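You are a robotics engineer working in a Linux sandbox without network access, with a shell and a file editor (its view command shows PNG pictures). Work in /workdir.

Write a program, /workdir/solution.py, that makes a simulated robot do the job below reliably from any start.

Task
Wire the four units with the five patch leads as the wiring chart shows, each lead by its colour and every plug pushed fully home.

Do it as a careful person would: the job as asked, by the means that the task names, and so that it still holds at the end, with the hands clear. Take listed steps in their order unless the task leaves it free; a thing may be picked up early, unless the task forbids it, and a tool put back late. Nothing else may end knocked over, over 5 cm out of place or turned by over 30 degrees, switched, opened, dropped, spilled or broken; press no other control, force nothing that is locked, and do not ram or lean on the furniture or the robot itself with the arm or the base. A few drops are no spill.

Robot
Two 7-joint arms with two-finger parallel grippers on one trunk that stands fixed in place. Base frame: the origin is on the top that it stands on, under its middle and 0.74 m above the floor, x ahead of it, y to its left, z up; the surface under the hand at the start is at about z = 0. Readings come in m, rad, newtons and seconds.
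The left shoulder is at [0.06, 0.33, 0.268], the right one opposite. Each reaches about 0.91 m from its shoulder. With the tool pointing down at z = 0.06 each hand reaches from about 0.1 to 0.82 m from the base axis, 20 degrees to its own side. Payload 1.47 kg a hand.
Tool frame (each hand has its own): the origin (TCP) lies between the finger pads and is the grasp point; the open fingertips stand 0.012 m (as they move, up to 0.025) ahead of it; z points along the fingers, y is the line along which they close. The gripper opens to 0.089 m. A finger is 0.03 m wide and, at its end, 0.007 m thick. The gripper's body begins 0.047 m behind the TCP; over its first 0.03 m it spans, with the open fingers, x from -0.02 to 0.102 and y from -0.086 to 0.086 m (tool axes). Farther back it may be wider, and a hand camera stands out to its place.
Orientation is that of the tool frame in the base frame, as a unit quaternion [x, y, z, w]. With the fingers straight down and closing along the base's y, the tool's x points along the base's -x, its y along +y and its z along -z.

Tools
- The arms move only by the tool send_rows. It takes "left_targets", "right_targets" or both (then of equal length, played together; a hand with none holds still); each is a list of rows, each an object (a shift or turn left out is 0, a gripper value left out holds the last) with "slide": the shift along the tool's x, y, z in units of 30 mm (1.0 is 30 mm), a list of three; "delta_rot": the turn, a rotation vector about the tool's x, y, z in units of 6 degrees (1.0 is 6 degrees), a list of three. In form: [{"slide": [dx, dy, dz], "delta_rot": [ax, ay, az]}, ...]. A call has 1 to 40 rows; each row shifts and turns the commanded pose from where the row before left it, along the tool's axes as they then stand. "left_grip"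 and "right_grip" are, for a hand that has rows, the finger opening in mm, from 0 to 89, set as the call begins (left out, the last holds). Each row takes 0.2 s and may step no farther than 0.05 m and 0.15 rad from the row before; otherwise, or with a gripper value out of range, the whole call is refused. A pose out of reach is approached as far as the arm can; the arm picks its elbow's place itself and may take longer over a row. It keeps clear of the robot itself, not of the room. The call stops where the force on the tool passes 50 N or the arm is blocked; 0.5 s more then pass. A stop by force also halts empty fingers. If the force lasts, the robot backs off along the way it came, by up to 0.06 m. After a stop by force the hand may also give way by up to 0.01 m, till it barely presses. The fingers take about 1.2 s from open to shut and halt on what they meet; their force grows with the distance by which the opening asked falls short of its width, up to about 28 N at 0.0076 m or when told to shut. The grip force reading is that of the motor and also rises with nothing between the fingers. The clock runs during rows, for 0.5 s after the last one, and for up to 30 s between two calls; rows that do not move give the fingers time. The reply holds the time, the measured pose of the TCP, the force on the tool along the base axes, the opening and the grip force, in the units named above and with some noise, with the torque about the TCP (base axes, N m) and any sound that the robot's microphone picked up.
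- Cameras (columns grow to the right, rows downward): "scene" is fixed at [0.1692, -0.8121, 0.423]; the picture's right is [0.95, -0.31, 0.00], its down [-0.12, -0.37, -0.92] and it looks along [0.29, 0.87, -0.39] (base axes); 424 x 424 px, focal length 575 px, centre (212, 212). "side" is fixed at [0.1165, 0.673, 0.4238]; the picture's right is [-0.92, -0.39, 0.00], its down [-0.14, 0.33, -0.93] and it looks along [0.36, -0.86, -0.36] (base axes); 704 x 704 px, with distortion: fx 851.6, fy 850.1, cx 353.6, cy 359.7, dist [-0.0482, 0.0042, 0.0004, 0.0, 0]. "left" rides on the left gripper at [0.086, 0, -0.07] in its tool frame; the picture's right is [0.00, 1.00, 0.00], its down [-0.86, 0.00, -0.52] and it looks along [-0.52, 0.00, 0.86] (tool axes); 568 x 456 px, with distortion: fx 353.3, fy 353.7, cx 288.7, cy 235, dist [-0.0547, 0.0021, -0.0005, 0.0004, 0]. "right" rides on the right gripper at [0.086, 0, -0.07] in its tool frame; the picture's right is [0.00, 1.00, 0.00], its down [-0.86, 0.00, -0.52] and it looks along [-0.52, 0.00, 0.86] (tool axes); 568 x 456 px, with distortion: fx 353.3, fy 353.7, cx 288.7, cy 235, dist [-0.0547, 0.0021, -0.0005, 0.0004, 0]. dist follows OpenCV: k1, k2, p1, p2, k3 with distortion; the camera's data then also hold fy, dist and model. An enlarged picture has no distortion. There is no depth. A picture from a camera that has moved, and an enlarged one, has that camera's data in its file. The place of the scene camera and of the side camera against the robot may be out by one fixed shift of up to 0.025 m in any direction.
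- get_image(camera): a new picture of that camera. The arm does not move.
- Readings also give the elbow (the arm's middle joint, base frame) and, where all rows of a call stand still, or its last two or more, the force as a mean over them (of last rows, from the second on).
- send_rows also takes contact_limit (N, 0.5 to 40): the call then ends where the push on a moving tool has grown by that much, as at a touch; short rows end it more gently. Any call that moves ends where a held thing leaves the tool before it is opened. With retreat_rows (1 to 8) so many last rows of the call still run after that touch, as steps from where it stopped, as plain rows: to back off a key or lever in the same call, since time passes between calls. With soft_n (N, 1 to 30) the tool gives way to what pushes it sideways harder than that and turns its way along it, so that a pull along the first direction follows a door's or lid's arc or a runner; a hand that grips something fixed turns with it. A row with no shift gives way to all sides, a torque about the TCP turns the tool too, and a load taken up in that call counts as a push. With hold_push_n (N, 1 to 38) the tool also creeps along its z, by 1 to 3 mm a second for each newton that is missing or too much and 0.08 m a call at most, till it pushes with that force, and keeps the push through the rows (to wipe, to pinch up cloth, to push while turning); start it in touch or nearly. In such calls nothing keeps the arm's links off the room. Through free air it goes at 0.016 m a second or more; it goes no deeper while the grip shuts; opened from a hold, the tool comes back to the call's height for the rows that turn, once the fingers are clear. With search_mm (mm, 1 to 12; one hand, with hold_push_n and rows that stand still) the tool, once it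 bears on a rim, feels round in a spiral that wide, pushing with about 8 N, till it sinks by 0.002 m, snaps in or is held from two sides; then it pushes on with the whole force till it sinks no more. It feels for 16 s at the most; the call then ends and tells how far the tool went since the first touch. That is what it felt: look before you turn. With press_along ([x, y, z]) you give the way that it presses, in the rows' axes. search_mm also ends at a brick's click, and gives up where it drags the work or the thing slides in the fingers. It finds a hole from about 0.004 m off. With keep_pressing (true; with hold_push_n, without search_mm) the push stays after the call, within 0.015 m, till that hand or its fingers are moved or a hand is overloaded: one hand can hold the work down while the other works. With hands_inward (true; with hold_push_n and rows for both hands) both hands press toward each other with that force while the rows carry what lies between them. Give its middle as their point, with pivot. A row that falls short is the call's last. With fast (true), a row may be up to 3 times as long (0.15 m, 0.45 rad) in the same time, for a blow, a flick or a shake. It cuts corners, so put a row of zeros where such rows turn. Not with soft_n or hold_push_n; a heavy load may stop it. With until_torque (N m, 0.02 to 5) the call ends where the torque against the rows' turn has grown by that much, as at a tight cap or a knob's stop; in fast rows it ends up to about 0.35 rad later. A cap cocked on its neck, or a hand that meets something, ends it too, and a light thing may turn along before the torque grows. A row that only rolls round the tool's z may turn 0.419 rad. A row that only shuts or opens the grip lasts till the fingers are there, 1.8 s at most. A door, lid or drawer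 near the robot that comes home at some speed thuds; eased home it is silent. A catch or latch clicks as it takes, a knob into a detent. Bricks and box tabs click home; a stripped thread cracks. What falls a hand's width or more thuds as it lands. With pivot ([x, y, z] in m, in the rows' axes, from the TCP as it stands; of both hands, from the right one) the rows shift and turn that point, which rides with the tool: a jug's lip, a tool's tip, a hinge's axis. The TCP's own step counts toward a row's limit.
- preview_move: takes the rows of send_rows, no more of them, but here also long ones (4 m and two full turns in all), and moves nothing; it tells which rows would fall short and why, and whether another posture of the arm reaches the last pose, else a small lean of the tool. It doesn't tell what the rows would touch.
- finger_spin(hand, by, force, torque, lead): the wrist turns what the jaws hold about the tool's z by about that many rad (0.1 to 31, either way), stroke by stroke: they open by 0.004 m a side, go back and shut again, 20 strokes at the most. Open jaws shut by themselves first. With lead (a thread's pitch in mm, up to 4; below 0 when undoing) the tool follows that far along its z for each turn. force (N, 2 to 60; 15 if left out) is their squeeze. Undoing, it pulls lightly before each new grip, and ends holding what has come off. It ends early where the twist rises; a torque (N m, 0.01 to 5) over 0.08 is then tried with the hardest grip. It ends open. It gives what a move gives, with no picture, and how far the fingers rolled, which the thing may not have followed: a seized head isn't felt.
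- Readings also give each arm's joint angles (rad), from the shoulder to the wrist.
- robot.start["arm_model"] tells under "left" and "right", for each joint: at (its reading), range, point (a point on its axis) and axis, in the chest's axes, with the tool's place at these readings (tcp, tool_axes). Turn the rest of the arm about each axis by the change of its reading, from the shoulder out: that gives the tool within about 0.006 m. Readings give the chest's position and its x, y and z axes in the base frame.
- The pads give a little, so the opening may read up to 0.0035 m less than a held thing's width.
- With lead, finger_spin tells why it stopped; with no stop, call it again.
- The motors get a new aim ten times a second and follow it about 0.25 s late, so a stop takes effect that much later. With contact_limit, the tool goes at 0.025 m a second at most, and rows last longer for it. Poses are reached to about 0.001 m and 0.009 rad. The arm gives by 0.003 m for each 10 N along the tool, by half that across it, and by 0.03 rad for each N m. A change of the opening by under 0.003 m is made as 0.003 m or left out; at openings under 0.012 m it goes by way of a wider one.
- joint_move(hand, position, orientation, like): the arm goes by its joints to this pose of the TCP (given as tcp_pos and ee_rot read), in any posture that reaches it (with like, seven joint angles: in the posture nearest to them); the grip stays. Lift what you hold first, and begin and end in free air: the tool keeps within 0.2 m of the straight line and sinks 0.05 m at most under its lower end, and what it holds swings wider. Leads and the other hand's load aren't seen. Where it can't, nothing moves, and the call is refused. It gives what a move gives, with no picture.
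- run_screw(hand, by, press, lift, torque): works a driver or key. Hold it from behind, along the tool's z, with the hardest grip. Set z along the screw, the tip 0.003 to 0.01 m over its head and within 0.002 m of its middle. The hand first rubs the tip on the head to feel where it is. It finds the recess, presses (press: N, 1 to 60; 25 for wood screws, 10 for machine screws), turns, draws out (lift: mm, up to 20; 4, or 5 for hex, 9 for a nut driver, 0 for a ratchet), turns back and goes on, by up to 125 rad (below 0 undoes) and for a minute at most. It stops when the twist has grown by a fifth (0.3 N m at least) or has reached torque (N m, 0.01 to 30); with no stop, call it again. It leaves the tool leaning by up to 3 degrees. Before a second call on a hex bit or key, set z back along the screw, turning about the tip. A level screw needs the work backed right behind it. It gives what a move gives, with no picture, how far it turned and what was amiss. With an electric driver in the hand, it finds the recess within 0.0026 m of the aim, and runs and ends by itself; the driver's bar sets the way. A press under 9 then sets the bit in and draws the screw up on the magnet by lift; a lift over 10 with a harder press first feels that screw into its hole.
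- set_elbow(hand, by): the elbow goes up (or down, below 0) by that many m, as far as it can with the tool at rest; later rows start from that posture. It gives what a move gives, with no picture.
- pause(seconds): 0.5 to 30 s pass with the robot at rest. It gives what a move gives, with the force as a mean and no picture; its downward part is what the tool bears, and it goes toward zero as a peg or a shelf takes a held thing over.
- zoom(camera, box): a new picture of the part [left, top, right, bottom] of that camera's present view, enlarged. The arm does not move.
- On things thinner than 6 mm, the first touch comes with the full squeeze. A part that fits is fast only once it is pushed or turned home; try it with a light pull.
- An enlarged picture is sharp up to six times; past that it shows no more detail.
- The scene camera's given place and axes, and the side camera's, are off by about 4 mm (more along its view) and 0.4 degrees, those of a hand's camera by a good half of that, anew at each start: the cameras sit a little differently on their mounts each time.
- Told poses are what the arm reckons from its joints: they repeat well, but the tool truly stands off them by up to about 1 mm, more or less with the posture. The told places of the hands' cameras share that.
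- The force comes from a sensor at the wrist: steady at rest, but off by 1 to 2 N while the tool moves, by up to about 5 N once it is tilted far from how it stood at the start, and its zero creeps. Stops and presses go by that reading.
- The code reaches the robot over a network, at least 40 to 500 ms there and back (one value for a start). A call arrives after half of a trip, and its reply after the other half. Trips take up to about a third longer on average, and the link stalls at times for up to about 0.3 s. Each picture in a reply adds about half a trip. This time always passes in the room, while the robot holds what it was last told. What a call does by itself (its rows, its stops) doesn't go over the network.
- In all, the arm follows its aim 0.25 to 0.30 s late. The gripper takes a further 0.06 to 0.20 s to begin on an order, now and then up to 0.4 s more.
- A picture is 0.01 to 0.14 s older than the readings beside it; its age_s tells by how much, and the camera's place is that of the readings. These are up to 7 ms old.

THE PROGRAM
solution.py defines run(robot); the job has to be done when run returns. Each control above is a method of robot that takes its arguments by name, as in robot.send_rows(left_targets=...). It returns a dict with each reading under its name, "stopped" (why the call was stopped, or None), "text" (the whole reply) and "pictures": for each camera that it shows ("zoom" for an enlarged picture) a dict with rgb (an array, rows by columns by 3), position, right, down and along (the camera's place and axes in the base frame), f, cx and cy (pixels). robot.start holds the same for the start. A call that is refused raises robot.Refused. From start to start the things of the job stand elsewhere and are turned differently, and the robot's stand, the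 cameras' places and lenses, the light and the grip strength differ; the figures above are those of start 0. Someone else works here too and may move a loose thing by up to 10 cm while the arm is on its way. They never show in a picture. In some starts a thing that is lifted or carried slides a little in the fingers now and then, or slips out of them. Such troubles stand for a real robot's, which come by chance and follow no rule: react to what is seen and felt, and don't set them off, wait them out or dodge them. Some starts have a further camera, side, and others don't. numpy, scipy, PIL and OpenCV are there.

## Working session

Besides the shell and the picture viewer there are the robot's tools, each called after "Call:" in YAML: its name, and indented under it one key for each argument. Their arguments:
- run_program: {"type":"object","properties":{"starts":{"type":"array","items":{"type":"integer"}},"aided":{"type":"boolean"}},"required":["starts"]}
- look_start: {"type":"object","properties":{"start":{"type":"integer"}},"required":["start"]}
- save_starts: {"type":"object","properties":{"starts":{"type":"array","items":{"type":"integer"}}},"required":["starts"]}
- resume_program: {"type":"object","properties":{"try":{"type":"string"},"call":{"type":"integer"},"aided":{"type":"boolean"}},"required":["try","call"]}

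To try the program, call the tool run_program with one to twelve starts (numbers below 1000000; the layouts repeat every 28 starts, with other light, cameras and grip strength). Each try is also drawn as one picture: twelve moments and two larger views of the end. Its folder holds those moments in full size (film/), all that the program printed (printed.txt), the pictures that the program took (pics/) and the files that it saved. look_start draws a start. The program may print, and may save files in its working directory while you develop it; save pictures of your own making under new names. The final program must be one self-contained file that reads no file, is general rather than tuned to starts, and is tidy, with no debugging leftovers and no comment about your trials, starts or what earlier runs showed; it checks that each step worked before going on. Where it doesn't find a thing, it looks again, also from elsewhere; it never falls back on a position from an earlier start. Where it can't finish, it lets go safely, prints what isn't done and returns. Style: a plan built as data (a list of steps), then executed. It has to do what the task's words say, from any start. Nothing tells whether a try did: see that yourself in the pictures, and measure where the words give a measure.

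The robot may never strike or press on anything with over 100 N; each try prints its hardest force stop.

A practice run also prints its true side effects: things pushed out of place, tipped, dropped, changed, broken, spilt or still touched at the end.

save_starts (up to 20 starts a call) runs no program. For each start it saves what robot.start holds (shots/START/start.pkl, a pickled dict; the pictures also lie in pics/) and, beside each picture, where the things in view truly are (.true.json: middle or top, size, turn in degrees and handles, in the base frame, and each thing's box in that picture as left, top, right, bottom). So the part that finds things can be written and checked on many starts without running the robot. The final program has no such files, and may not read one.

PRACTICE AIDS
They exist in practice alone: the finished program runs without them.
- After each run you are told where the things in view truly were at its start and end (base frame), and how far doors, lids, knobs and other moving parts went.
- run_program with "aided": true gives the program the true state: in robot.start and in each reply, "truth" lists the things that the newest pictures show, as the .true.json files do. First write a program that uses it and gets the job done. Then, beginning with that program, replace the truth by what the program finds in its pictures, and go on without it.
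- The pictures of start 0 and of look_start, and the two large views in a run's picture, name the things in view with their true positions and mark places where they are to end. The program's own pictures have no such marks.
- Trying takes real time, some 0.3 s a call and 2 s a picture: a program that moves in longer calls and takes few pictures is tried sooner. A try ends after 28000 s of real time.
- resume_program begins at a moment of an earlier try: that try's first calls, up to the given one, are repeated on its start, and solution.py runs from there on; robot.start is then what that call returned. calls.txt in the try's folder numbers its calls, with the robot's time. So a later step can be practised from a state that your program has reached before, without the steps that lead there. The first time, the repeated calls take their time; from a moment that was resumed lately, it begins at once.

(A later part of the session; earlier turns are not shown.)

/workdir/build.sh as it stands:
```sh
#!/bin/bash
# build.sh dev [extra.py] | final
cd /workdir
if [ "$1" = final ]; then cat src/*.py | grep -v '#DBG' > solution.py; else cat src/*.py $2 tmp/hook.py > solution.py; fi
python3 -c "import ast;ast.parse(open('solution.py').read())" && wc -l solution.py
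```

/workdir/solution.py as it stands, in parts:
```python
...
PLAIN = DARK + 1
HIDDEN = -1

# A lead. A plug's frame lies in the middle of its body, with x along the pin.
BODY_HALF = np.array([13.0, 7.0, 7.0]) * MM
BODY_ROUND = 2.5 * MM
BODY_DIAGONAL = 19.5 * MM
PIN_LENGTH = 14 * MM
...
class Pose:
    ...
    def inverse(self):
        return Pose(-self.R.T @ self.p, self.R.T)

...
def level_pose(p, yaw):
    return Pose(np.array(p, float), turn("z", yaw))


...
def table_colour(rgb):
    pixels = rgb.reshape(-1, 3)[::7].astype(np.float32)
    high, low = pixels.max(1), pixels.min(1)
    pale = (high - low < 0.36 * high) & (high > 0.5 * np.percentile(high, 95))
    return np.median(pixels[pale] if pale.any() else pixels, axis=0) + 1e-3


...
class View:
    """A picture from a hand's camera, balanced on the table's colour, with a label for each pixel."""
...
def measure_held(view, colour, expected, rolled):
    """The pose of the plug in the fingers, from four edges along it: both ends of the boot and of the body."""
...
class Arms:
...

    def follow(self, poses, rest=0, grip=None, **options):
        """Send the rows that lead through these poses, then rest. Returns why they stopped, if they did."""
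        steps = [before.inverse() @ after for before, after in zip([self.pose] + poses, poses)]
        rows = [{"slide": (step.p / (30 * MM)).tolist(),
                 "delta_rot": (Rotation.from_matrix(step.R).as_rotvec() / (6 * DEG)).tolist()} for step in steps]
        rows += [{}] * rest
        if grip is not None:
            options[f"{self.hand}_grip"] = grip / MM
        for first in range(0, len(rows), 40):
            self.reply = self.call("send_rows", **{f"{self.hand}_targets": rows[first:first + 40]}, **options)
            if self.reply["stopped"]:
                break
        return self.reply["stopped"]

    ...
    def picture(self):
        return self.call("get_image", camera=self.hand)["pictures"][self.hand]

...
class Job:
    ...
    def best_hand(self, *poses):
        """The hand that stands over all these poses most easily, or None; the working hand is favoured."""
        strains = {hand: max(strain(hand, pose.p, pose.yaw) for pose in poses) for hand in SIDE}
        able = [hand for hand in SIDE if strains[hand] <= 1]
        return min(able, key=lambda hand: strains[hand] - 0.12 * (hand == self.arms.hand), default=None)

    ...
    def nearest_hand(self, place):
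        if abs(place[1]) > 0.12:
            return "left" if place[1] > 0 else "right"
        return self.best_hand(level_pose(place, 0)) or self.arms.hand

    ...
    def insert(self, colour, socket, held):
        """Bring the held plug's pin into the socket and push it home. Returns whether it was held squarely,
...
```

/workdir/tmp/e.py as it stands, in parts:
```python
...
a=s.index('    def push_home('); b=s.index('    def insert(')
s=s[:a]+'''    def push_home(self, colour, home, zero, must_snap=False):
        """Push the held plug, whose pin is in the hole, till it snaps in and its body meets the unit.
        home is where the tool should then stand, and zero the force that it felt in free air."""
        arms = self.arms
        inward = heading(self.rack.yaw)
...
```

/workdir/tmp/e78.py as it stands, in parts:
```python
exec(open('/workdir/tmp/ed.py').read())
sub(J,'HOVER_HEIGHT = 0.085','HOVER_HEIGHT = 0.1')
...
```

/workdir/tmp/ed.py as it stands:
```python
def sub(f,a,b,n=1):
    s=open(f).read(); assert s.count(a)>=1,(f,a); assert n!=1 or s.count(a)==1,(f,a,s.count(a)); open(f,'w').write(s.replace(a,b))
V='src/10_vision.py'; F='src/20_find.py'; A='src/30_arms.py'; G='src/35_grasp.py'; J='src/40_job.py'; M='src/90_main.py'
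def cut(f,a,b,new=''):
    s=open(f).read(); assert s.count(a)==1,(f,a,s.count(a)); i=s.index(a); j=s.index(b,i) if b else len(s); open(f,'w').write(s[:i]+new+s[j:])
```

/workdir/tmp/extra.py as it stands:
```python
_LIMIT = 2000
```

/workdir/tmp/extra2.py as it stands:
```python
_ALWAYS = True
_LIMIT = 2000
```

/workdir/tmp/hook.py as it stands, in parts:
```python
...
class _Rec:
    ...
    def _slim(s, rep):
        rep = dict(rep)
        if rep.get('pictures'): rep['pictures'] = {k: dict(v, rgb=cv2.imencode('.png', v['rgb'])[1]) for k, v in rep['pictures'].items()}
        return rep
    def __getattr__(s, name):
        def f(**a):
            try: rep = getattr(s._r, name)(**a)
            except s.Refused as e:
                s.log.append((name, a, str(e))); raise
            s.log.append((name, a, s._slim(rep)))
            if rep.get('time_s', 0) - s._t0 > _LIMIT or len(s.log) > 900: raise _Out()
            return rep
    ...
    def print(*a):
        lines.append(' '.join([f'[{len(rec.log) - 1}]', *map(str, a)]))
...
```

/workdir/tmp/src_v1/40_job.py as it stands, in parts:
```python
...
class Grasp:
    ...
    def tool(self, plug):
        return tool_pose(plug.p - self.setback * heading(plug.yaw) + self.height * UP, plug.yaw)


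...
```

View /workdir/tmp/a.png

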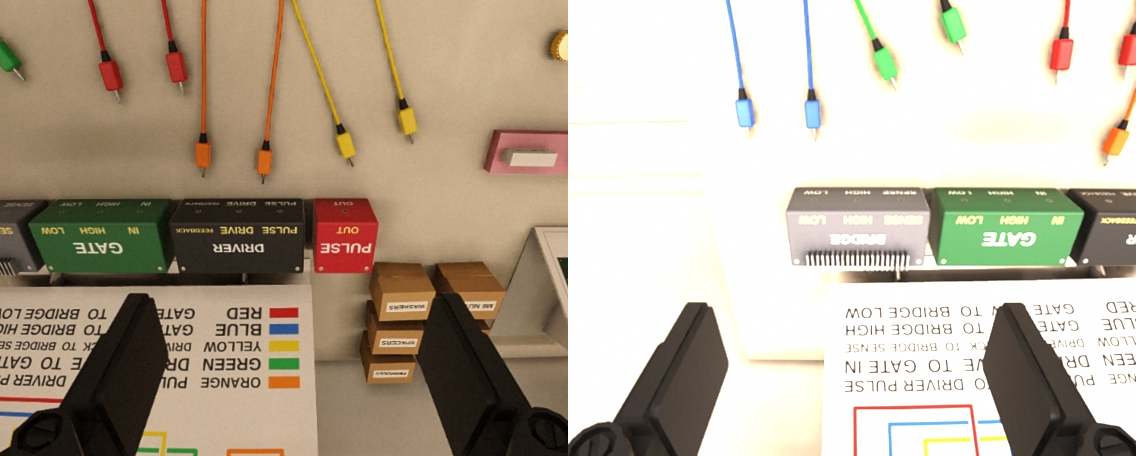

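```bash
cd /workdir; python3 - <<'E'
import cv2,numpy as np
L,R=[cv2.imread(f'/workdir/runs/038_start388/pics/000_{h}.png')[...,::-1].astype(float) for h in('left','right')]
def m(im,x,y,r=3): return np.median(im[y-r:y+r,x-r:x+r].reshape(-1,3),0)
print('green unit top',m(L,45,255),m(R,390,250)); print('grey unit top',m(L,8,250),m(R,240,235)); print('red plug',m(L,111,75),m(R,495,55)); print('orange',m(L,203,153),m(R,548,143)); print('green plug',m(L,8,55),m(R,316,65)); print('blue',m(R,177,113));print('table',m(L,300,180),m(R,100,200)); print('finger',m(L,120,370),m(R,110,370))
E
python3 - <<'E'
s=open('/workdir/tmp/hook.py').read()
if '_GAIN' not in s:
    s=s.replace("""            s.log.append((name, a, s._slim(rep)))
            if rep""","""            if globals().get('_GAIN') and a.get('camera') in _GAIN and s.start['pictures']['right']['rgb'].mean() < 200:
                for v in rep['pictures'].values(): v['rgb'] = np.clip(v['rgb'] * (_GAIN[a['camera']] / np.percentile(s.start['pictures'][a['camera']]['rgb'][..., 0], 65)), 0, 255).astype(np.uint8)
            s.log.append((name, a, s._slim(rep)))
            if rep""")
    open('/workdir/tmp/hook.py','w').write(s)
E
python3 - <<'E'
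import cv2,numpy as np,glob
for s in (393,394,398,399,402,388):
    print(s,[np.percentile(cv2.imread(f'/workdir/runs/038_start{s}/pics/000_{h}.png')[...,2],65) for h in('left','right')])
E
```

```text
green unit top [49. 82. 45.] [124. 206. 127.]
grey unit top [91. 81. 75.] [232. 215. 212.]
red plug [165.  44.  36.] [255.  127.5 116.5]
orange [185.  84.  23.] [255.  197.5  82.5]
green plug [28.5 89.5 26. ] [135. 255. 142.]
blue [183. 240. 255.]
table [176. 149. 119.] [255. 255. 255.]
finger [29.  21.5 16. ] [74. 65. 57.]
393 [np.float64(159.0), np.float64(150.0)]
394 [np.float64(160.0), np.float64(166.0)]
398 [np.float64(203.0), np.float64(168.0)]
399 [np.float64(200.0), np.float64(172.0)]
402 [np.float64(184.0), np.float64(168.0)]
388 [np.float64(182.0), np.float64(255.0)]
```

```bash
cd /workdir; printf '_LIMIT = 1500\n_GAIN = {"left": 440}\n' > tmp/extra2.py; ./build.sh dev tmp/extra2.py
```

```text
1647 solution.py
```

Call:
run_program:
  starts: [388,393,394]

```text
start 388: the program ran to its end; ended at 1506 s after 737 calls; force stops 0; side effects: patch green b is still touched; picture: runs/039_start388/film.png
truly, at the start (base frame, m): orange patch lead middle [0.3, 0.073, 0.003]; orange patch plug middle [0.418, 0.091, 0.007], turned -97.0 degrees; orange patch plug middle [0.409, 0.026, 0.007], turned -97.0 degrees; green patch lead middle [0.222, -0.236, 0.003]; green patch plug middle [0.308, -0.155, 0.007], turned -61.0 degrees; green patch plug middle [0.34, -0.213, 0.007], turned -63.0 degrees; yellow patch lead middle [0.281, 0.166, 0.003]; yellow patch plug middle [0.374, 0.24, 0.007], turned -68.0 degrees; yellow patch plug middle [0.399, 0.179, 0.007], turned -68.0 degrees; blue patch lead middle [0.27, -0.319, 0.003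]; blue patch plug middle [0.385, -0.283, 0.007], turned -89.0 degrees; blue patch plug middle [0.384, -0.349, 0.007], turned -90.0 degrees; red patch lead middle [0.213, -0.032, 0.003]; red patch plug middle [0.324, 0.012, 0.007], turned -84.0 degrees; red patch plug middle [0.33, -0.054, 0.007], turned -84.0 degrees; small parts carton middle [0.575, 0.258, 0.045], turned -88.0 degrees
truly, at the end (base frame, m): orange patch lead middle [0.339, 0.145, 0.016]; orange patch plug middle [0.45, 0.178, 0.036], turned -90.0 degrees; orange patch plug middle [0.45, 0.108, 0.036], turned -90.0 degrees; green patch lead middle [0.218, -0.073, 0.078]; green patch plug middle [0.285, 0.045, 0.007], turned 19.0 degrees; green patch plug middle [0.29, -0.072, 0.201], turned -90.0 degrees; yellow patch lead middle [0.351, -0.088, 0.017]; yellow patch plug middle [0.45, 0.02, 0.036], turned -90.0 degrees; yellow patch plug middle [0.451, -0.196, 0.036], turned -90.0 degrees; blue patch lead middle [0.27, -0.319, 0.003]; blue patch plug middle [0.385, -0.283, 0.007], turned -89.0 degrees; blue patch plug middle [0.384, -0.349, 0.007], turned -89.0 degrees; red patch lead middle [0.342, -0.208, 0.017]; red patch plug middle [0.45, -0.132, 0.036], turned -90.0 degrees; red patch plug middle [0.451, -0.284, 0.036], turned -90.0 degrees; brass thumb nut middle [0.297, 0.379, 0.009], turned -90.0 degrees
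[737] OUT OF TIME
[737] real 1693 cpu 158 pictures 301

start 393: the program ran to its end; ended at 1503 s after 486 calls; force stops 0; side effects: none; picture: runs/039_start393/film.png
truly, at the start (base frame, m): orange patch lead middle [0.303, 0.066, 0.003]; orange patch plug middle [0.414, 0.109, 0.007], turned -85.0 degrees; orange patch plug middle [0.42, 0.044, 0.007], turned -84.0 degrees; green patch lead middle [0.306, -0.158, 0.004]; green patch plug middle [0.419, -0.122, 0.007], turned -89.0 degrees; green patch plug middle [0.42, -0.188, 0.007], turned -89.0 degrees; yellow patch lead middle [0.389, 0.222, 0.005]; yellow patch plug middle [0.476, 0.288, 0.007], turned -57.0 degrees; yellow patch plug middle [0.512, 0.233, 0.007], turned -57.0 degrees; blue patch lead middle [0.211, -0.178, 0.003]; blue patch plug middle [0.329, -0.165, 0.007], turned -100.0 degrees; blue patch plug middle [0.318, -0.23, 0.007], turned -100.0 degrees; red patch lead middle [0.226, 0.055, 0.004]; red patch plug middle [0.35, 0.048, 0.007], turned -105.0 degrees; red patch plug middle [0.319, -0.007, 0.007], turned -104.0 degrees; wiring chart middle [0.645, -0.016, 0.148], turned -92.0 degrees
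truly, at the end (base frame, m): orange patch lead middle [0.194, 0.163, 0.007]; orange patch plug middle [0.262, 0.064, 0.009], turned -143.0 degrees; orange patch plug middle [0.29, 0.215, 0.01], turned -59.0 degrees; green patch lead middle [0.309, -0.187, 0.003]; green patch plug middle [0.417, -0.126, 0.007], turned -71.0 degrees; green patch plug middle [0.421, -0.188, 0.007], turned -75.0 degrees; yellow patch lead middle [0.388, 0.227, 0.005]; yellow patch plug middle [0.476, 0.288, 0.007], turned -58.0 degrees; yellow patch plug middle [0.512, 0.233, 0.007], turned -57.0 degrees; blue patch lead middle [0.343, -0.165, 0.018]; blue patch plug middle [0.45, -0.088, 0.036], turned -90.0 degrees; blue patch plug middle [0.451, -0.24, 0.036], turned -90.0 degrees; red patch lead middle [0.342, -0.209, 0.018]; red patch plug middle [0.451, -0.132, 0.036], turned -90.0 degrees; red patch plug middle [0.451, -0.284, 0.036], turned -90.0 degrees; brass thumb nut middle [0.297, 0.379, 0.009], turned -90.0 degrees
[486] OUT OF TIME
[486] real 2111 cpu 72 pictures 162

start 394: the program ran to its end; ended at 1502 s after 461 calls; force stops 0; side effects: none; picture: runs/039_start394/film.png
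truly, at the start (base frame, m): orange patch lead middle [0.27, 0.086, 0.003]; orange patch plug middle [0.388, 0.104, 0.007], turned -97.0 degrees; orange patch plug middle [0.379, 0.038, 0.007], turned -97.0 degrees; green patch lead middle [0.257, -0.233, 0.003]; green patch plug middle [0.347, -0.154, 0.007], turned -66.0 degrees; green patch plug middle [0.374, -0.214, 0.007], turned -67.0 degrees; yellow patch lead middle [0.376, 0.305, 0.003]; yellow patch plug middle [0.498, 0.302, 0.007], turned -113.0 degrees; yellow patch plug middle [0.472, 0.242, 0.007], turned -113.0 degrees; blue patch lead middle [0.292, -0.288, 0.005]; blue patch plug middle [0.41, -0.293, 0.007], turned -108.0 degrees; blue patch plug middle [0.391, -0.356, 0.007], turned -108.0 degrees; red patch lead middle [0.319, -0.164, 0.004]; red patch plug middle [0.419, -0.099, 0.007], turned -73.0 degrees; red patch plug middle [0.437, -0.162, 0.007], turned -73.0 degrees; small parts carton middle [0.575, 0.258, 0.045], turned -88.0 degrees
truly, at the end (base frame, m): orange patch lead middle [0.221, 0.193, 0.014]; orange patch plug middle [0.335, 0.186, 0.01], turned 83.0 degrees; orange patch plug middle [0.245, 0.077, 0.008], turned 85.0 degrees; green patch lead middle [0.257, -0.233, 0.003]; green patch plug middle [0.347, -0.154, 0.007], turned -66.0 degrees; green patch plug middle [0.374, -0.214, 0.007], turned -66.0 degrees; yellow patch lead middle [0.376, 0.305, 0.003]; yellow patch plug middle [0.498, 0.302, 0.007], turned -113.0 degrees; yellow patch plug middle [0.472, 0.242, 0.007], turned -113.0 degrees; blue patch lead middle [0.292, -0.288, 0.005]; blue patch plug middle [0.41, -0.293, 0.007], turned -109.0 degrees; blue patch plug middle [0.391, -0.356, 0.007],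 turned -108.0 degrees; red patch lead middle [0.342, -0.205, 0.018]; red patch plug middle [0.45, -0.132, 0.036], turned -90.0 degrees; red patch plug middle [0.451, -0.284, 0.036], turned -90.0 degrees; brass thumb nut middle [0.297, 0.379, 0.009], turned -90.0 degrees
[461] OUT OF TIME
[461] real 2034 cpu 72 pictures 160
```

```bash
cd /workdir; cp tmp/final_v10.py solution.py; sed -n 4,200p runs/039_start388/log.txt | grep -v -E "leant|entered|clearance|bulge|landing" | cut -c1-190 | awk 'NR<=62'; echo ....; sed -n 4,200p runs/039_start393/log.txt | grep -v -E "leant|entered|clearance|bulge|landing" | cut -c1-170 | grep -n -i -E "orange|order|rack|mounts|loose" | sed -n '1,4p;9,26p'
```

```text
[24] mounts {'right': array([ 2.2,  0.7, -0.6]), 'left': array([ 1.7, -1.4, -3.8])}
[24] rack [461.3 460.5] [ 178.2  108.1   63.8   19.5  -44.4  -88.6 -132.4 -196.6 -240.3 -284.3]
[24] == read_chart  1 42.2
[26] read_chart: the chart cannot be read
[26]   give way [-3.4  1.5 -0. ]
[27] == read_chart  2 48.4
[30] == find_leads  1 55.1
[44] loose r(320 11 5 5)(327 -55 5 6) o(406 27 7 -8)(414 92 6 -8) y(397 177 4 23)(371 239 5 23)
[53] loose r(320 11 5 5)(327 -55 5 6) o(407 26 5 -7)(415 91 4 -8) y(370 239 6 23)(396 178 5 22)
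[53] order orange blue red yellow green 0.5 over ['oy'] crossed ['yo']
[53] == plug_in orange 1 94.1
[58] loose r(320 11 5 5)(327 -55 5 6) o(414 92 6 -7)(406 26 6 -7) y(370 238 7 22)(395 177 7 23)
[60] take orange [414.   91.7   6.4] -7 pitch 1 again [0.1 0.4 0. ] 1.00
[60]   grasp [6.0, 22.0, 1.5] entry [0, 0]  0.00
[62]   shut 14.0 [-0.2  0.   0. ]
[69] aim [-5.6  0.  19.3] pitch -0.3 ring [-2.3  0.   0. ] 0.21
[72]   pushed 21 left -0.8 [-1.3  0.2 -0.6] snap stopped in row 13 
[80]   socket 0 [-0.8 -0.2  0.1] [1.0, 1.0, 0.68]
[80] == plug_in orange 2 190.2
[84] loose r(327 -55 7 7)(320 11 6 6) o(348 89 7 -47) y(370 239 7 23)(395 178 7 25)
[86] take orange [348.3  88.6   6.6] -47 pitch -0 again [ 0.  -0.1  0. ] 1.00
[86]   grasp [6.0, 22.0, 1.5] entry [0, 0] barred 0.20
[88]   shut 14.0 [0.  0.1 0. ]
[91] aim [-6.2 -0.  19.7] pitch 0.9 ring [-2.6  0.2  0. ] 0.3
[94]   pushed 21 left -1.9 [-1.6 -0.1 -0.5] snap stopped in row 15 
[103]   socket 1 [-0.5  0.   0.1] [1.0, 1.0, 0.74]
[103] == plug_in orange 3 238.3
[103] == plug_in blue 1 238.3
[117] loose r(320 11 5 5)(327 -55 5 6) y(397 178 4 22)(370 239 5 23)
[126] loose r(327 -55 5 5)(320 11 5 6) y(370 239 6 23)(397 178 4 23)
[126] == plug_in blue 2 277.7
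[139] loose r(320 11 5 5)(327 -55 5 6) y(371 239 4 23)(397 178 4 23)
[148] loose r(320 11 5 5)(327 -55 5 6) y(370 239 6 23)(397 178 4 22) b(381 -351 4 -2)
[152] loose r(320 11 5 5)(327 -55 5 6) y(370 239 6 23)(397 178 4 22)
[152] == plug_in blue 3 325.6
[165] loose r(320 11 5 5)(326 -55 5 6) y(371 239 5 23)(396 177 4 22)
[174] loose r(320 11 6 6)(327 -55 5 6) y(370 238 7 23)(396 177 5 23)
[174] == plug_in blue 4 361.4
[187] loose r(320 11 5 5)(327 -55 5 6) y(371 239 5 23)(397 178 4 23)
[196] loose r(320 11 5 5)(327 -55 5 6) y(370 239 6 23)(397 178 4 22)
[196] == plug_in blue 5 401.6
[209] loose r(320 11 5 5)(327 -55 5 5) y(397 178 4 23)(371 239 4 23)
[218] loose r(320 11 5 5)(327 -55 5 5) y(370 239 8 23)(397 178 5 23)
[218] == plug_in blue 6 440.5
[231] loose r(320 11 5 5)(327 -55 5 6) y(371 239 4 22)(396 178 4 23) b(380 -350 6 -2)(381 -284 5 0)
[236] loose r(320 11 5 5)(327 -55 5 6) y(371 239 4 22)(396 178 4 23)
[236] == plug_in blue 7 473.8
[249] loose r(320 10 5 4)(327 -55 5 5) y(371 239 4 23)(397 177 4 22)
[258] loose r(320 11 5 6)(327 -55 5 5) y(370 239 6 23)(396 178 4 22)
[258] == plug_in blue 8 509.4
[271] loose r(320 11 5 6)(327 -55 5 5) y(397 178 4 22)(370 239 5 23)
[280] loose r(320 11 5 5)(327 -55 5 5) y(370 239 6 23)(397 178 4 22) b(381 -351 4 -2)
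[284] loose r(320 11 5 5)(327 -55 5 5) y(370 239 6 23)(397 178 4 22)
[284] == plug_in blue 9 557.7
[297] loose r(320 11 5 6)(327 -55 5 5) y(371 239 5 22)(396 178 5 23)
[306] loose r(320 11 5 5)(327 -55 5 6) y(370 239 6 23)(396 178 6 23) b(381 -351 4 -1)
[310] loose r(320 11 5 5)(327 -55 5 6) y(370 239 6 23)(396 178 6 23) b(382 -284 7 1)
[314] loose r(320 11 5 5)(327 -55 5 6) y(370 239 6 23)(396 178 6 23)
[314] == plug_in blue 10 609.6
[327] loose r(320 11 5 5)(327 -55 5 5) y(371 239 5 23)(397 178 4 23)
[336] loose r(320 11 5 5)(327 -55 5 5) y(370 239 6 23)(396 178 5 24)
[336] == plug_in blue 11 647.5
....
1:[24] mounts {'right': array([-2.1,  0.9,  1.4]), 'left': array([ 3.5,  3.4, -4.3])}
2:[24] rack [461.2 460.5] [ 177.8  107.8   63.8   19.7  -44.4  -88.4 -132.5 -196.6 -240.6 -284.6]
5:[39] loose r(316 -6 4 -14)(348 48 5 -16) o(418 43 5 6)(413 110 4 6) y(509 231 7 28)(474 286 5 32) g(418 -189 6 2)(416 -124 6 0) b(315 -230 6 -9)(326 -165 6 -10)
6:[39] order blue red orange green yellow 1.3 over ['ro', 'oy', 'gb'] crossed ['gb', 'gr', 'yo']
46:[149] == plug_in orange 1 346.3
47:[154] loose o(417 44 6 7)(411 108 7 6) y(474 285 7 34)(417 44 7 9) g(419 -190 6 12)(415 -129 6 17)
48:[158] loose o(418 44 6 8) y(474 286 7 35)(417 44 7 11) g(414 -128 6 17)(419 -190 6 12)
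49:[160] take orange [417.7  43.8   5.5] 8 pitch 1 again [0.7 0.  0. ] 0.81
52:[175] plug_in: the orange plug lies oddly in the fingers
53:[176] == plug_in orange 2 448.4
54:[180] loose o(362 127 7 -5) y(473 285 7 33)(360 127 5 -5) g(414 -128 6 17)(419 -190 6 12)
55:[182] take orange [361.6 126.7   6.8] -5 pitch -3 again [-0.2  1.2  0. ] 0.40
58:[197] plug_in: the orange plug lies oddly in the fingers
59:[198] == plug_in orange 3 539.4
60:[202] loose y(473 285 7 37)(320 72 6 -62) g(414 -128 6 15)(418 -189 6 10)
61:[216] loose o(318 127 7 -17)(321 72 5 -61) y(510 231 7 28)(474 286 5 33) g(414 -128 7 18)(419 -190 6 16)
62:[220] loose o(321 72 5 -61) y(472 285 7 35)(320 74 7 -61) g(414 -128 6 14)(419 -190 6 16)
63:[222] take orange [320.5  72.    4.9] -61 pitch 1 again [0.2 0.3 0. ] 0.49
66:[237] plug_in: the orange plug lies oddly in the fingers
67:[238] == plug_in orange 4 656.6
68:[242] loose o(342 145 7 -5) y(474 285 7 33)(340 146 7 -2) g(414 -128 6 14)(419 -190 6 16)
69:[246] loose o(342 145 7 -5)(313 85 6 -3) y(474 286 6 37)(341 147 6 -4) g(414 -128 6 14)(419 -190 6 16)
```

```bash
cd /workdir; grep -n -E "paleness|\.value|\.rgb|\.white" src/*.py | cut -c1-170; sed -n '/^def outline/,/^def has_tail/p' src/20_find.py | grep -v '#DBG'; sed -n '/^def measure_held/,/^def /p' src/*.py | grep -v '#DBG'
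```

```text
src/10_vision.py:180:        self.white = table_colour(picture["rgb"]) if white is None else white
src/10_vision.py:181:        self.rgb = cv2.GaussianBlur((picture["rgb"] / self.white).astype(np.float32), (0, 0), 0.6)
src/10_vision.py:182:        hue, saturation, self.value = cv2.split(cv2.cvtColor(self.rgb, cv2.COLOR_RGB2HSV))
src/10_vision.py:183:        self.paleness = self.rgb.min(2)
src/10_vision.py:185:        vivid = (saturation > 0.42) & (self.value * saturation > 0.17)
src/10_vision.py:186:        self.labels = np.where(self.value < 0.42, DARK, PLAIN).astype(np.int8)
src/10_vision.py:187:        for index, (low, high) in enumerate(HUES.values()):
src/10_vision.py:282:        profiles = sample(view.value, lines)
src/20_find.py:37:    ring, hole, face = (sample(view.paleness, view.project(centres[:, None] + ring_points(0, radius, count)))
src/20_find.py:56:    hollow = cv2.GaussianBlur(cv2.morphologyEx(view.paleness, cv2.MORPH_BLACKHAT, np.ones((7, 7))), (0, 0), 1.2)
src/20_find.py:100:    if not votes or max(votes.values()) < max(4, 0.7 * votes.total()):
src/20_find.py:154:    colours = sample(view.rgb, lines[rows[:, None], best[:, None] + np.arange(2 * rim + 1)])
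src/20_find.py:304:        colours = np.mean([sample(view.rgb, line(aside)) for aside in asides], axis=0)
src/30_arms.py:19:    at_trunk = apart(camera, 0) < 0.06 or min(apart(camera, shoulder) for shoulder in SHOULDER.values()) < 0.09
src/30_arms.py:47:        self.whites = {}
src/30_arms.py:158:        self.whites[self.hand] = view.white
src/30_arms.py:164:        return View(picture, self.pose.p, self.mounts[self.hand], self.whites[self.hand])
src/40_job.py:74:        depths = [depth for _, depth in self.seated.values()]
def outline(view, pose, shape, count):
    """Points of a convex shape on its outline in the view, with the outward normals in the picture."""
    pixels = view.project(pose.apply(shape))
    start = cv2.convexHull(pixels.astype(np.float32), returnPoints=False)[:, 0]
    end = np.roll(start, -1)
    edges = pixels[end] - pixels[start]
    lengths = np.linalg.norm(edges, axis=1) + 1e-9
    along = (np.arange(count) + 0.5) / count * lengths.sum()
    k = np.searchsorted(np.cumsum(lengths), along)
    part = (1 - (np.cumsum(lengths)[k] - along) / lengths[k])[:, None]
    points = shape[start[k]] * (1 - part) + shape[end[k]] * part
    normals = edges[k][:, ::-1] * [1, -1] / lengths[k][:, None]
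    outward = ((pixels[start[k]] - pixels.mean(0)) * normals).sum(1) > 0
    return points, np.where(outward[:, None], normals, -normals)


def match_edges(view, pose, shape, label, others, reach, count):
    """Where the outline of a shape truly lies: the nearest step, along each normal, from its label to any other.
    Returns the shape's points, the normals, the edges found, and how many points could be seen at all."""
    points, normals = outline(view, pose, shape, count)
    pixels = view.project(pose.apply(points))
    scale = view.scale(pose.p)
    hull = view.hull(pose.apply(others))
    free = np.array([cv2.pointPolygonTest(hull, (float(u), float(v)), True) < -0.3 * MM * scale for u, v in pixels])
    free &= view.label_of(pixels) != HIDDEN
    points, normals, pixels = points[free], normals[free], pixels[free]
    step = max(0.25, 0.04 * MM * scale)
    rim = int(max(1.5, 0.7 * MM * scale) / step)
    half = int(reach * scale / step) + rim
    offsets = np.arange(-half, half + 1) * step
    lines = pixels[:, None] + offsets[:, None] * normals[:, None]
    labels = view.label_of(lines)
    total = np.cumsum(np.where(labels == HIDDEN, 0.5, labels == label), axis=1)
    contrast = (2 * total[:, rim:-rim] - total[:, :-2 * rim] - total[:, 2 * rim:]) / rim
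    best = np.argmax(contrast - 0.3 * abs(offsets[rim:-rim]) / (reach * scale), axis=1)
    rows = np.arange(len(best))
    found = contrast[rows, best] > 0.7
    colours = sample(view.rgb, lines[rows[:, None], best[:, None] + np.arange(2 * rim + 1)])
    change = colours[:, -1:] - colours[:, :1]
    beyond = ((colours - colours[:, :1]) * change).sum(2) / ((change * change).sum(2) + 1e-6)
    middle = offsets[best] + step * ((1 - np.clip(beyond, 0, 1)).sum(1) - 0.5)
    edges = pixels + middle[:, None] * normals
    return points[found], normals[found], edges[found], len(found)


def fit_outlines(views, colour, body, guess, freedom):
    """Lay the outlines of a plug's body and boot on the views. freedom is how far each of the guess's
    six coordinates may be out. Returns the pose and the share of the body's outline that agrees with it."""
    change = np.zeros(6)
    for reach in np.array([4, 2, 1.2]) * MM:
        pose = guess.nudged(change * freedom)
        bodies = [(view, *match_edges(view, pose, body, COLOURS.index(colour), BOOT, reach, 60)) for view in views]
        boots = [(view, *match_edges(view, pose, BOOT, DARK, body * 0.9, reach, 20)) for view in views]

        def misses(x, matches):
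            trial = guess.nudged(x * freedom)
            return np.concatenate([((view.project(trial.apply(points)) - edges) * normals).sum(1) / view.scale(pose.p)
                                   for view, points, normals, edges, _ in matches])

        def residuals(x):
            miss = misses(x, bodies + boots) / (0.25 * reach)
            return np.r_[np.sign(miss) * np.sqrt(np.log1p(miss ** 2)), x]

        change = least_squares(residuals, change, max_nfev=12).x
    agreement = (abs(misses(change, bodies)) < 0.9 * MM).sum() / max(30, sum(match[-1] for match in bodies))
    return guess.nudged(change * freedom), agreement


def fit_plug(views, colour, guess, freedom):
    """The pose of a plug near this guess, flat or rolled onto an edge by its cord, and how well the views agree."""
    views = [view for view in views if (view.label_at(guess.apply(ON_BODY)) != HIDDEN).mean() > 0.3]
    if not views:
        return guess, 0.0
    flat = fit_outlines(views, colour, BODY, guess, freedom)
    if flat[1] > 0.85:
        return flat
    rolled = fit_outlines(views, colour, ROLLED_BODY, guess.at_height(max(guess.p[2], BODY_DIAGONAL / 2)), freedom)
    return rolled if rolled[1] > max(0.6, flat[1] + 0.15) else flat


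def plug_scores(views, colour, places, yaws):
    """How well a plug lying flat at each place, with each yaw, explains the views."""
    label = COLOURS.index(colour)

    def part(marks, wanted, unseen):
        turned = np.array([marks @ turn("z", yaw).T for yaw in yaws])
        return share(views, places[:, None, None] + turned, wanted, unseen)

    return (0.5 * part(ON_BODY, label, 0) + 0.35 * part(ON_BOOT, DARK, 0.5) + 0.15 * part(ON_CORD, label, 0.5)
            - 0.5 * part(BESIDE, label, 0.2))


def has_tail(views, colour, plug, unseen):
def measure_held(view, colour, expected, rolled):
    """The pose of the plug in the fingers, from four edges along it: both ends of the boot and of the body."""
    ray = unit(expected.p - view.p)
    onward = unit(np.cross(expected.R[:, 1], -ray))
    step = 0.05 * MM
    steps = np.arange(-32 * MM, 28 * MM, step)

    def line(aside):
        return view.project(expected.p + aside * expected.R[:, 1] + steps[:, None] * onward)

    def edges(*asides):
        colours = np.mean([sample(view.rgb, line(aside)) for aside in asides], axis=0)
        slope = np.linalg.norm(gaussian_filter1d(colours, 4, axis=0, order=1), axis=1) * MM / step
        return steps[find_peaks(slope, height=0.25, prominence=0.2)[0]]

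    def ends(aside, label, near, candidates):
        """The bounds of the stretch with this label, set on the edges near them; NaN if there is no such stretch."""
        inside = view.label_of(line(aside)) == label
        bounds = steps[np.flatnonzero(np.diff(np.r_[False, inside[:-1], False]))].reshape(-1, 2)
        bounds = bounds[np.diff(bounds)[:, 0] > 3 * MM]
        if not len(bounds) or not len(candidates):
            return np.full(2, np.nan)
        bounds = bounds[abs(bounds.mean(1) - near).argmin()]
        misses = abs(candidates - bounds[:, None])
        return np.where(misses.min(1) < 1.2 * MM, candidates[misses.argmin(1)], bounds)

    boot = ends(0, DARK, -10 * MM, edges(-0.6 * MM, 0.6 * MM))
    rears = [ends(aside, COLOURS.index(colour), boot[1] + 5 * MM, edges(aside))[0] for aside in (-5.2 * MM, 5.2 * MM)]
    rears = [rear for rear in (*rears, np.mean(rears)) if np.isfinite(rear + boot.sum())]
    fronts = [edge for edge in edges(-3.6 * MM, 3.6 * MM) if edge > boot[1] + 10 * MM]
    if not rears or not fronts:
        raise Trouble(f"the {colour} plug is not seen in the fingers")
    if np.ptp(rears) < 0.6 * MM:
        rears = rears[-1:]
    length, _, height = BODY_HALF - BODY_ROUND
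    low, high = (-1.2 * MM, 2.8 * MM) if rolled else (-height, height)
    marks = np.array([[BOOT_END, 0, CORD_RADIUS], [-BODY_HALF[0], 0, BOOT_RADII[0]],
                      [-length, 0, low], [length, 0, high]])

    def pose_at(x):
        return expected.nudged([x[0] * MM, 0, x[1] * MM, 0, x[2] * DEG, 0])

    def residuals(x, rear, front):
        rays = pose_at(x).apply(marks) - view.p
        seen = [*boot, rear + BODY_ROUND - 0.1 * MM, front - BODY_ROUND]
        misses = rays @ onward / (rays @ ray) * np.linalg.norm(expected.p - view.p) - seen
        return np.r_[misses / (0.15 * MM), x / [2.5, 0.6, 6]]

    fits = [least_squares(residuals, np.zeros(3), args=pair) for pair in itertools.product(rears, fronts)]
    fit = min(fits, key=lambda each: each.cost)
    if abs(fit.fun[:4]).max() > 5:
        raise Trouble(f"the {colour} plug lies oddly in the fingers")
    return pose_at(fit.x)


# ---------------------------------------------------------------- the arms

SHOULDER = {hand: np.array([0.06, 0.33 * side, 0.268]) for hand, side in SIDE.items()}
PARK = {hand: tool_pose([0.27, 0.38 * side, 0.25]) for hand, side in SIDE.items()}
POSTURE = [-1.8, 1.45, 2.3, 2.6, -0.85, 1.8, -2.15]
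ROLL_LIMIT = 2.97
REACH = (0.235, 0.665)
SAFE_HEIGHT = 0.11


def strain(hand, place, yaw=0.0):
```

```bash
cd /workdir; cat > tmp/e.py <<'E'
exec(open('tmp/ed.py').read())
sub(V,'''    return np.median(pixels[pale] if pale.any() else pixels, axis=0) + 1e-3
''','''    colour = np.median(pixels[pale] if pale.any() else pixels, axis=0) + 1e-3
    likely = TABLE_TINT * (colour[2] if colour[2] < CLIPPED else 1.2 * CLIPPED)
    return np.where(colour < CLIPPED, colour, np.maximum(colour, likely))


def balanced(rgb, white):
    """A picture in shares of the table's colour. If it is overexposed, its clipped channels are guessed
    from the others: to grey where these are bright too, and else to a lead's strong colour."""
    shares = (rgb / white).astype(np.float32)
    if white.max() < CLIPPED:
        return shares
    clipped = rgb >= CLIPPED
    low = np.where(clipped, np.inf, shares).min(2, keepdims=True)
    pale = np.clip((low * white.max() / CLIPPED - 0.8) / 0.2, 0, 1)
    strong = np.minimum(4.5 * low, 1.1) * np.where(clipped[..., 2:], [1, 0.6, 1.2], 1)
    guess = pale * np.minimum(low, 1) + (1 - pale) * strong
    return np.where(clipped, np.maximum(shares, guess), shares).astype(np.float32)
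''')
sub(V,'''cv2.GaussianBlur((picture["rgb"] / self.white).astype(np.float32), (0, 0), 0.6)''','''cv2.GaussianBlur(balanced(picture["rgb"], self.white), (0, 0), 0.6)''')
sub(V,'''HIDDEN = -1
''','''HIDDEN = -1

# The level from which a channel of a picture counts as clipped, and the table's likely tint where it is.
CLIPPED = 250
TABLE_TINT = np.array([1.33, 1.2, 1.0])
''')
E
python3 tmp/e.py; ./build.sh final; cp solution.py tmp/cand.py; cp tmp/final_v10.py solution.py
cat > tmp/ov.py <<'E'
import sys,pickle,cv2,numpy as np,importlib.util
def load(p):
    sp=importlib.util.spec_from_file_location('m',p); m=importlib.util.module_from_spec(sp); sys.modules['m']=m; sp.loader.exec_module(m); return m
S=load('/workdir/tmp/cand.py')
PAL=np.array([[255,0,0],[255,128,0],[255,255,0],[0,200,0],[0,80,255],[0,0,0],[200,200,200]],np.uint8)
def pics(run):
    L=pickle.load(open(f'/workdir/runs/{run}/rec.pkl','rb'))
    for i,(n,a,r) in enumerate(L):
        if n in('get_image','zoom') and a['camera']!='scene':
            p=dict(list(r['pictures'].values())[0]); p['rgb']=cv2.imdecode(p['rgb'],1); yield i,n,a['camera'],p
def view(p,white=None): return S.View(p,np.zeros(3),S.CAMERA_MOUNT,white)
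if __name__=='__main__':
    for target in (280,350,440):
        C=np.zeros((7,7))
        for run in ('036_start364','036_start366','036_start371'):
            for k,(i,n,cam,p) in enumerate(pics(run)):
                if n=='zoom' or i<28 or k%4: continue
                a=view(p); q=dict(p,rgb=np.clip(p['rgb']*(target/a.white[0]),0,255).astype(np.uint8)); b=view(q)
                C+=np.bincount((a.labels.astype(int)*7+b.labels).ravel(),minlength=49).reshape(7,7)
        print(target); print((100*C/C.sum(1,keepdims=True)).round().astype(int)[:6], (C[6]/C[:5].sum(1).mean()*100).round()[:6])
    want={int(x) for x in sys.argv[1:]}; ims=[]
    for i,n,cam,p in pics('039_start388'):
        if cam=='right' and want and i>=min(want):
            want.remove(min(want)); v=view(p,None if n!='zoom' else w); w=v.white
            ims.append(np.vstack([cv2.resize(x,(480,385),interpolation=cv2.INTER_AREA)[::-1,::-1] for x in (np.clip(v.rgb*190,0,255).astype(np.uint8),PAL[v.labels])]))
    cv2.imwrite('/workdir/tmp/a.png',np.hstack(ims)[...,::-1])
E
python3 tmp/ov.py 26 33 150
```

```text
1602 solution.py
280
[[98  0  0  0  0  1  1]
 [ 0 89  0  0  0  4  8]
 [ 0  1 88  0  0  2  9]
 [ 0  0  0 86  0 12  2]
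 [ 0  0  0  0 99  0  0]
 [ 0  0  0  1  0 99  0]] [ 2.  3.  1.  6.  1. 29.]
350
[[98  0  0  0  0  1  1]
 [ 0 79  3  0  0  4 14]
 [ 0  3 86  0  0  2  9]
 [ 0  0  0 89  0  5  6]
 [ 0  0  0  0 99  0  1]
 [ 0  0  0  0  0 99  1]] [ 6.  4.  4.  9.  1. 42.]
440
[[98  0  0  0  0  0  2]
 [ 0 57 20  0  0  0 23]
 [ 0  2 83  0  0  0 15]
 [ 0  0  0 92  0  0  8]
 [ 0  0  0  0 98  0  2]
 [ 0  0  0  3  0 91  6]] [ 4.  2.  3. 10.  3.  0.]
```

View /workdir/tmp/a.png

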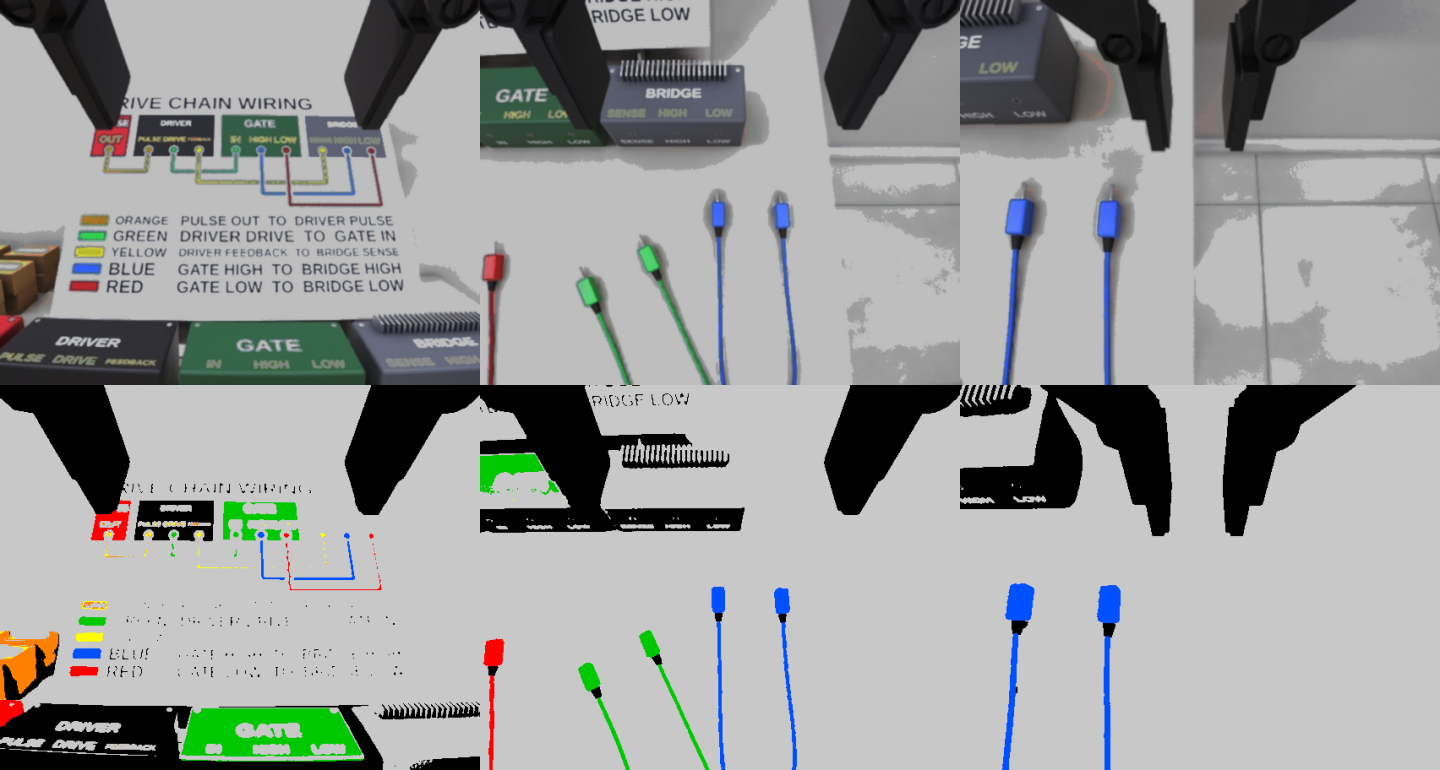

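```bash
cd /workdir; cat > tmp/e.py <<'E'
exec(open('tmp/ed.py').read())
sub(A,'''    def follow(self, poses''','''    def dazzled(self, hand):
        """Whether this hand's camera is overexposed, so that it may take orange for yellow."""
        return hand in self.whites and self.whites[hand].max() >= CLIPPED

    def follow(self, poses''')
sub(J,'''        """The hand that stands over all these poses most easily, or None; the working hand is favoured."""''',
'''        """The hand that stands over all these poses most easily, or None.
        The working hand is favoured, and a dazzled one comes last."""''')
sub(J,'''        return min(able, key=lambda hand: strains[hand] - 0.12 * (hand == self.arms.hand), default=None)''',
'''        return min(able, key=lambda hand: (self.arms.dazzled(hand), strains[hand] - 0.12 * (hand == self.arms.hand)),
                   default=None)''')
sub(J,'''        if abs(place[1]) > 0.12:
            return "left" if place[1] > 0 else "right"
        return self.best_hand(level_pose(place, 0)) or self.arms.hand''','''        hand = "left" if place[1] > 0 else "right"
        if abs(place[1]) > 0.12 and not self.arms.dazzled(hand):
            return hand
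        return self.best_hand(level_pose(place, 0)) or hand''')
E
python3 tmp/e.py; ./build.sh final; cp solution.py tmp/cand.py; cp tmp/final_v10.py solution.py
cat > tmp/ov2.py <<'E'
import sys,re; sys.path.insert(0,'/workdir/tmp')
from ov import *
from collections import defaultdict
res=defaultdict(list); bad=[]
for run in ('036_start364','036_start366','036_start371','036_start373','036_start368'):
    log=open(f'/workdir/runs/{run}/log.txt').read().splitlines(); colour={}; c=None
    for l in log:
        if m:=re.search(r'== plug_in (\w+)',l): c=m[1]
        if m:=re.match(r'\[(\d+)\] aim \[(.*?)\] pitch (\S+)',l): colour[int(m[1])]=(c,np.array(m[2].split(),float),float(m[3]))
        if 'mounts' in l: mounts={h:S.CAMERA_MOUNT+np.array(x.split(','),float)/1000 for h,x in re.findall(r"'(\w+)': array\(\[(.*?)\]",l)}
    last={}
    for i,n,cam,p in pics(run):
        if n!='zoom': last[cam]=p; continue
        if i not in colour: continue
        c,hp,pitch=colour[i]; w=S.table_colour(last[cam]['rgb'])
        def meas(p,w):
            v=S.View(p,np.zeros(3),mounts[cam],w)
            h=v.tool.inverse()@S.measure_held(v,c,v.tool@S.Pose(np.array([round(hp[0]/3)*3,0,20])/1000,S.TOOL_ON_PLUG),False)
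            return np.r_[h.p[[0,2]]*1000,h.R[2,0]/S.DEG]
        try: a=meas(p,w)
        except S.Trouble: continue
        for target in (300,440):
            g=target/w[0]; up=lambda im: np.clip(im*g,0,255).astype(np.uint8)
            try: res[target,c].append(meas(dict(p,rgb=up(p['rgb'])),S.table_colour(up(last[cam]['rgb'])))-a)
            except S.Trouble as t: res[target,c].append(np.full(3,np.nan)); bad.append((target,run,i,str(t)))
for k in sorted(res): r=np.array(res[k]); print(k,len(r),'failed',np.isnan(r[:,0]).sum(),'mean',np.nanmean(r,0).round(1),'max',np.nanmax(abs(r),0).round(1))
E
python3 tmp/ov2.py 2>&1 | grep -v -i warn
```

```text
1609 solution.py
(300, 'blue') 10 failed 0 mean [ 0.  -0.   0.1] max [0.4 0.3 0.6]
(300, 'green') 11 failed 0 mean [ 0. -0.  0.] max [0.  0.  0.1]
(300, 'orange') 10 failed 2 mean [ 0. -0.  0.] max [0.3 0.2 0.3]
(300, 'red') 10 failed 0 mean [-0. -0. -0.] max [0.1 0.1 0.1]
(300, 'yellow') 10 failed 3 mean [ 0. -0.  0.] max [0.2 0.2 0.4]
(440, 'blue') 10 failed 0 mean [-0.1  0.1 -0.1] max [0.2 0.2 0.3]
(440, 'green') 11 failed 0 mean [-0.  0. -0.] max [0.1 0.1 0.3]
(440, 'orange') 10 failed 8 mean [-0.1  0.  -0. ] max [0.1 0.  0. ]
(440, 'red') 10 failed 0 mean [-0.  0. -0.] max [0.2 0.1 0.3]
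(440, 'yellow') 10 failed 8 mean [-0.1  0.1 -0.1] max [0.2 0.2 0.2]
```

```bash
cd /workdir; cat >> tmp/ov2.py <<'E'
from collections import Counter
print(Counter((b[0],b[3]) for b in bad))
ims=[]
for target,run,i,t in [b for b in bad if 'yellow' in b[3] and b[0]==440][:3]+[b for b in bad if 'yellow' in b[3] and b[0]==300][:2]:
    last={}
    for j,n,cam,p in pics(run):
        if n!='zoom': last[cam]=p
        if j==i:
            g=target/S.table_colour(last[cam]['rgb'])[0]; up=lambda im: np.clip(im*g,0,255).astype(np.uint8)
            v=view(dict(p,rgb=up(p['rgb'])),S.table_colour(up(last[cam]['rgb'])))
            ims.append(np.vstack([cv2.resize(x,(500,500),interpolation=cv2.INTER_AREA)[::-1,::-1][100:400,130:370] for x in (up(p['rgb']),np.clip(v.rgb*190,0,255).astype(np.uint8),PAL[v.labels])])); break
cv2.imwrite('/workdir/tmp/a.png',np.hstack(ims)[...,::-1])
E
python3 tmp/ov2.py 2>&1 | tail -1
```

```text
Counter({(440, 'the yellow plug lies oddly in the fingers'): 8, (440, 'the orange plug lies oddly in the fingers'): 8, (300, 'the yellow plug lies oddly in the fingers'): 3, (300, 'the orange plug lies oddly in the fingers'): 2})
```

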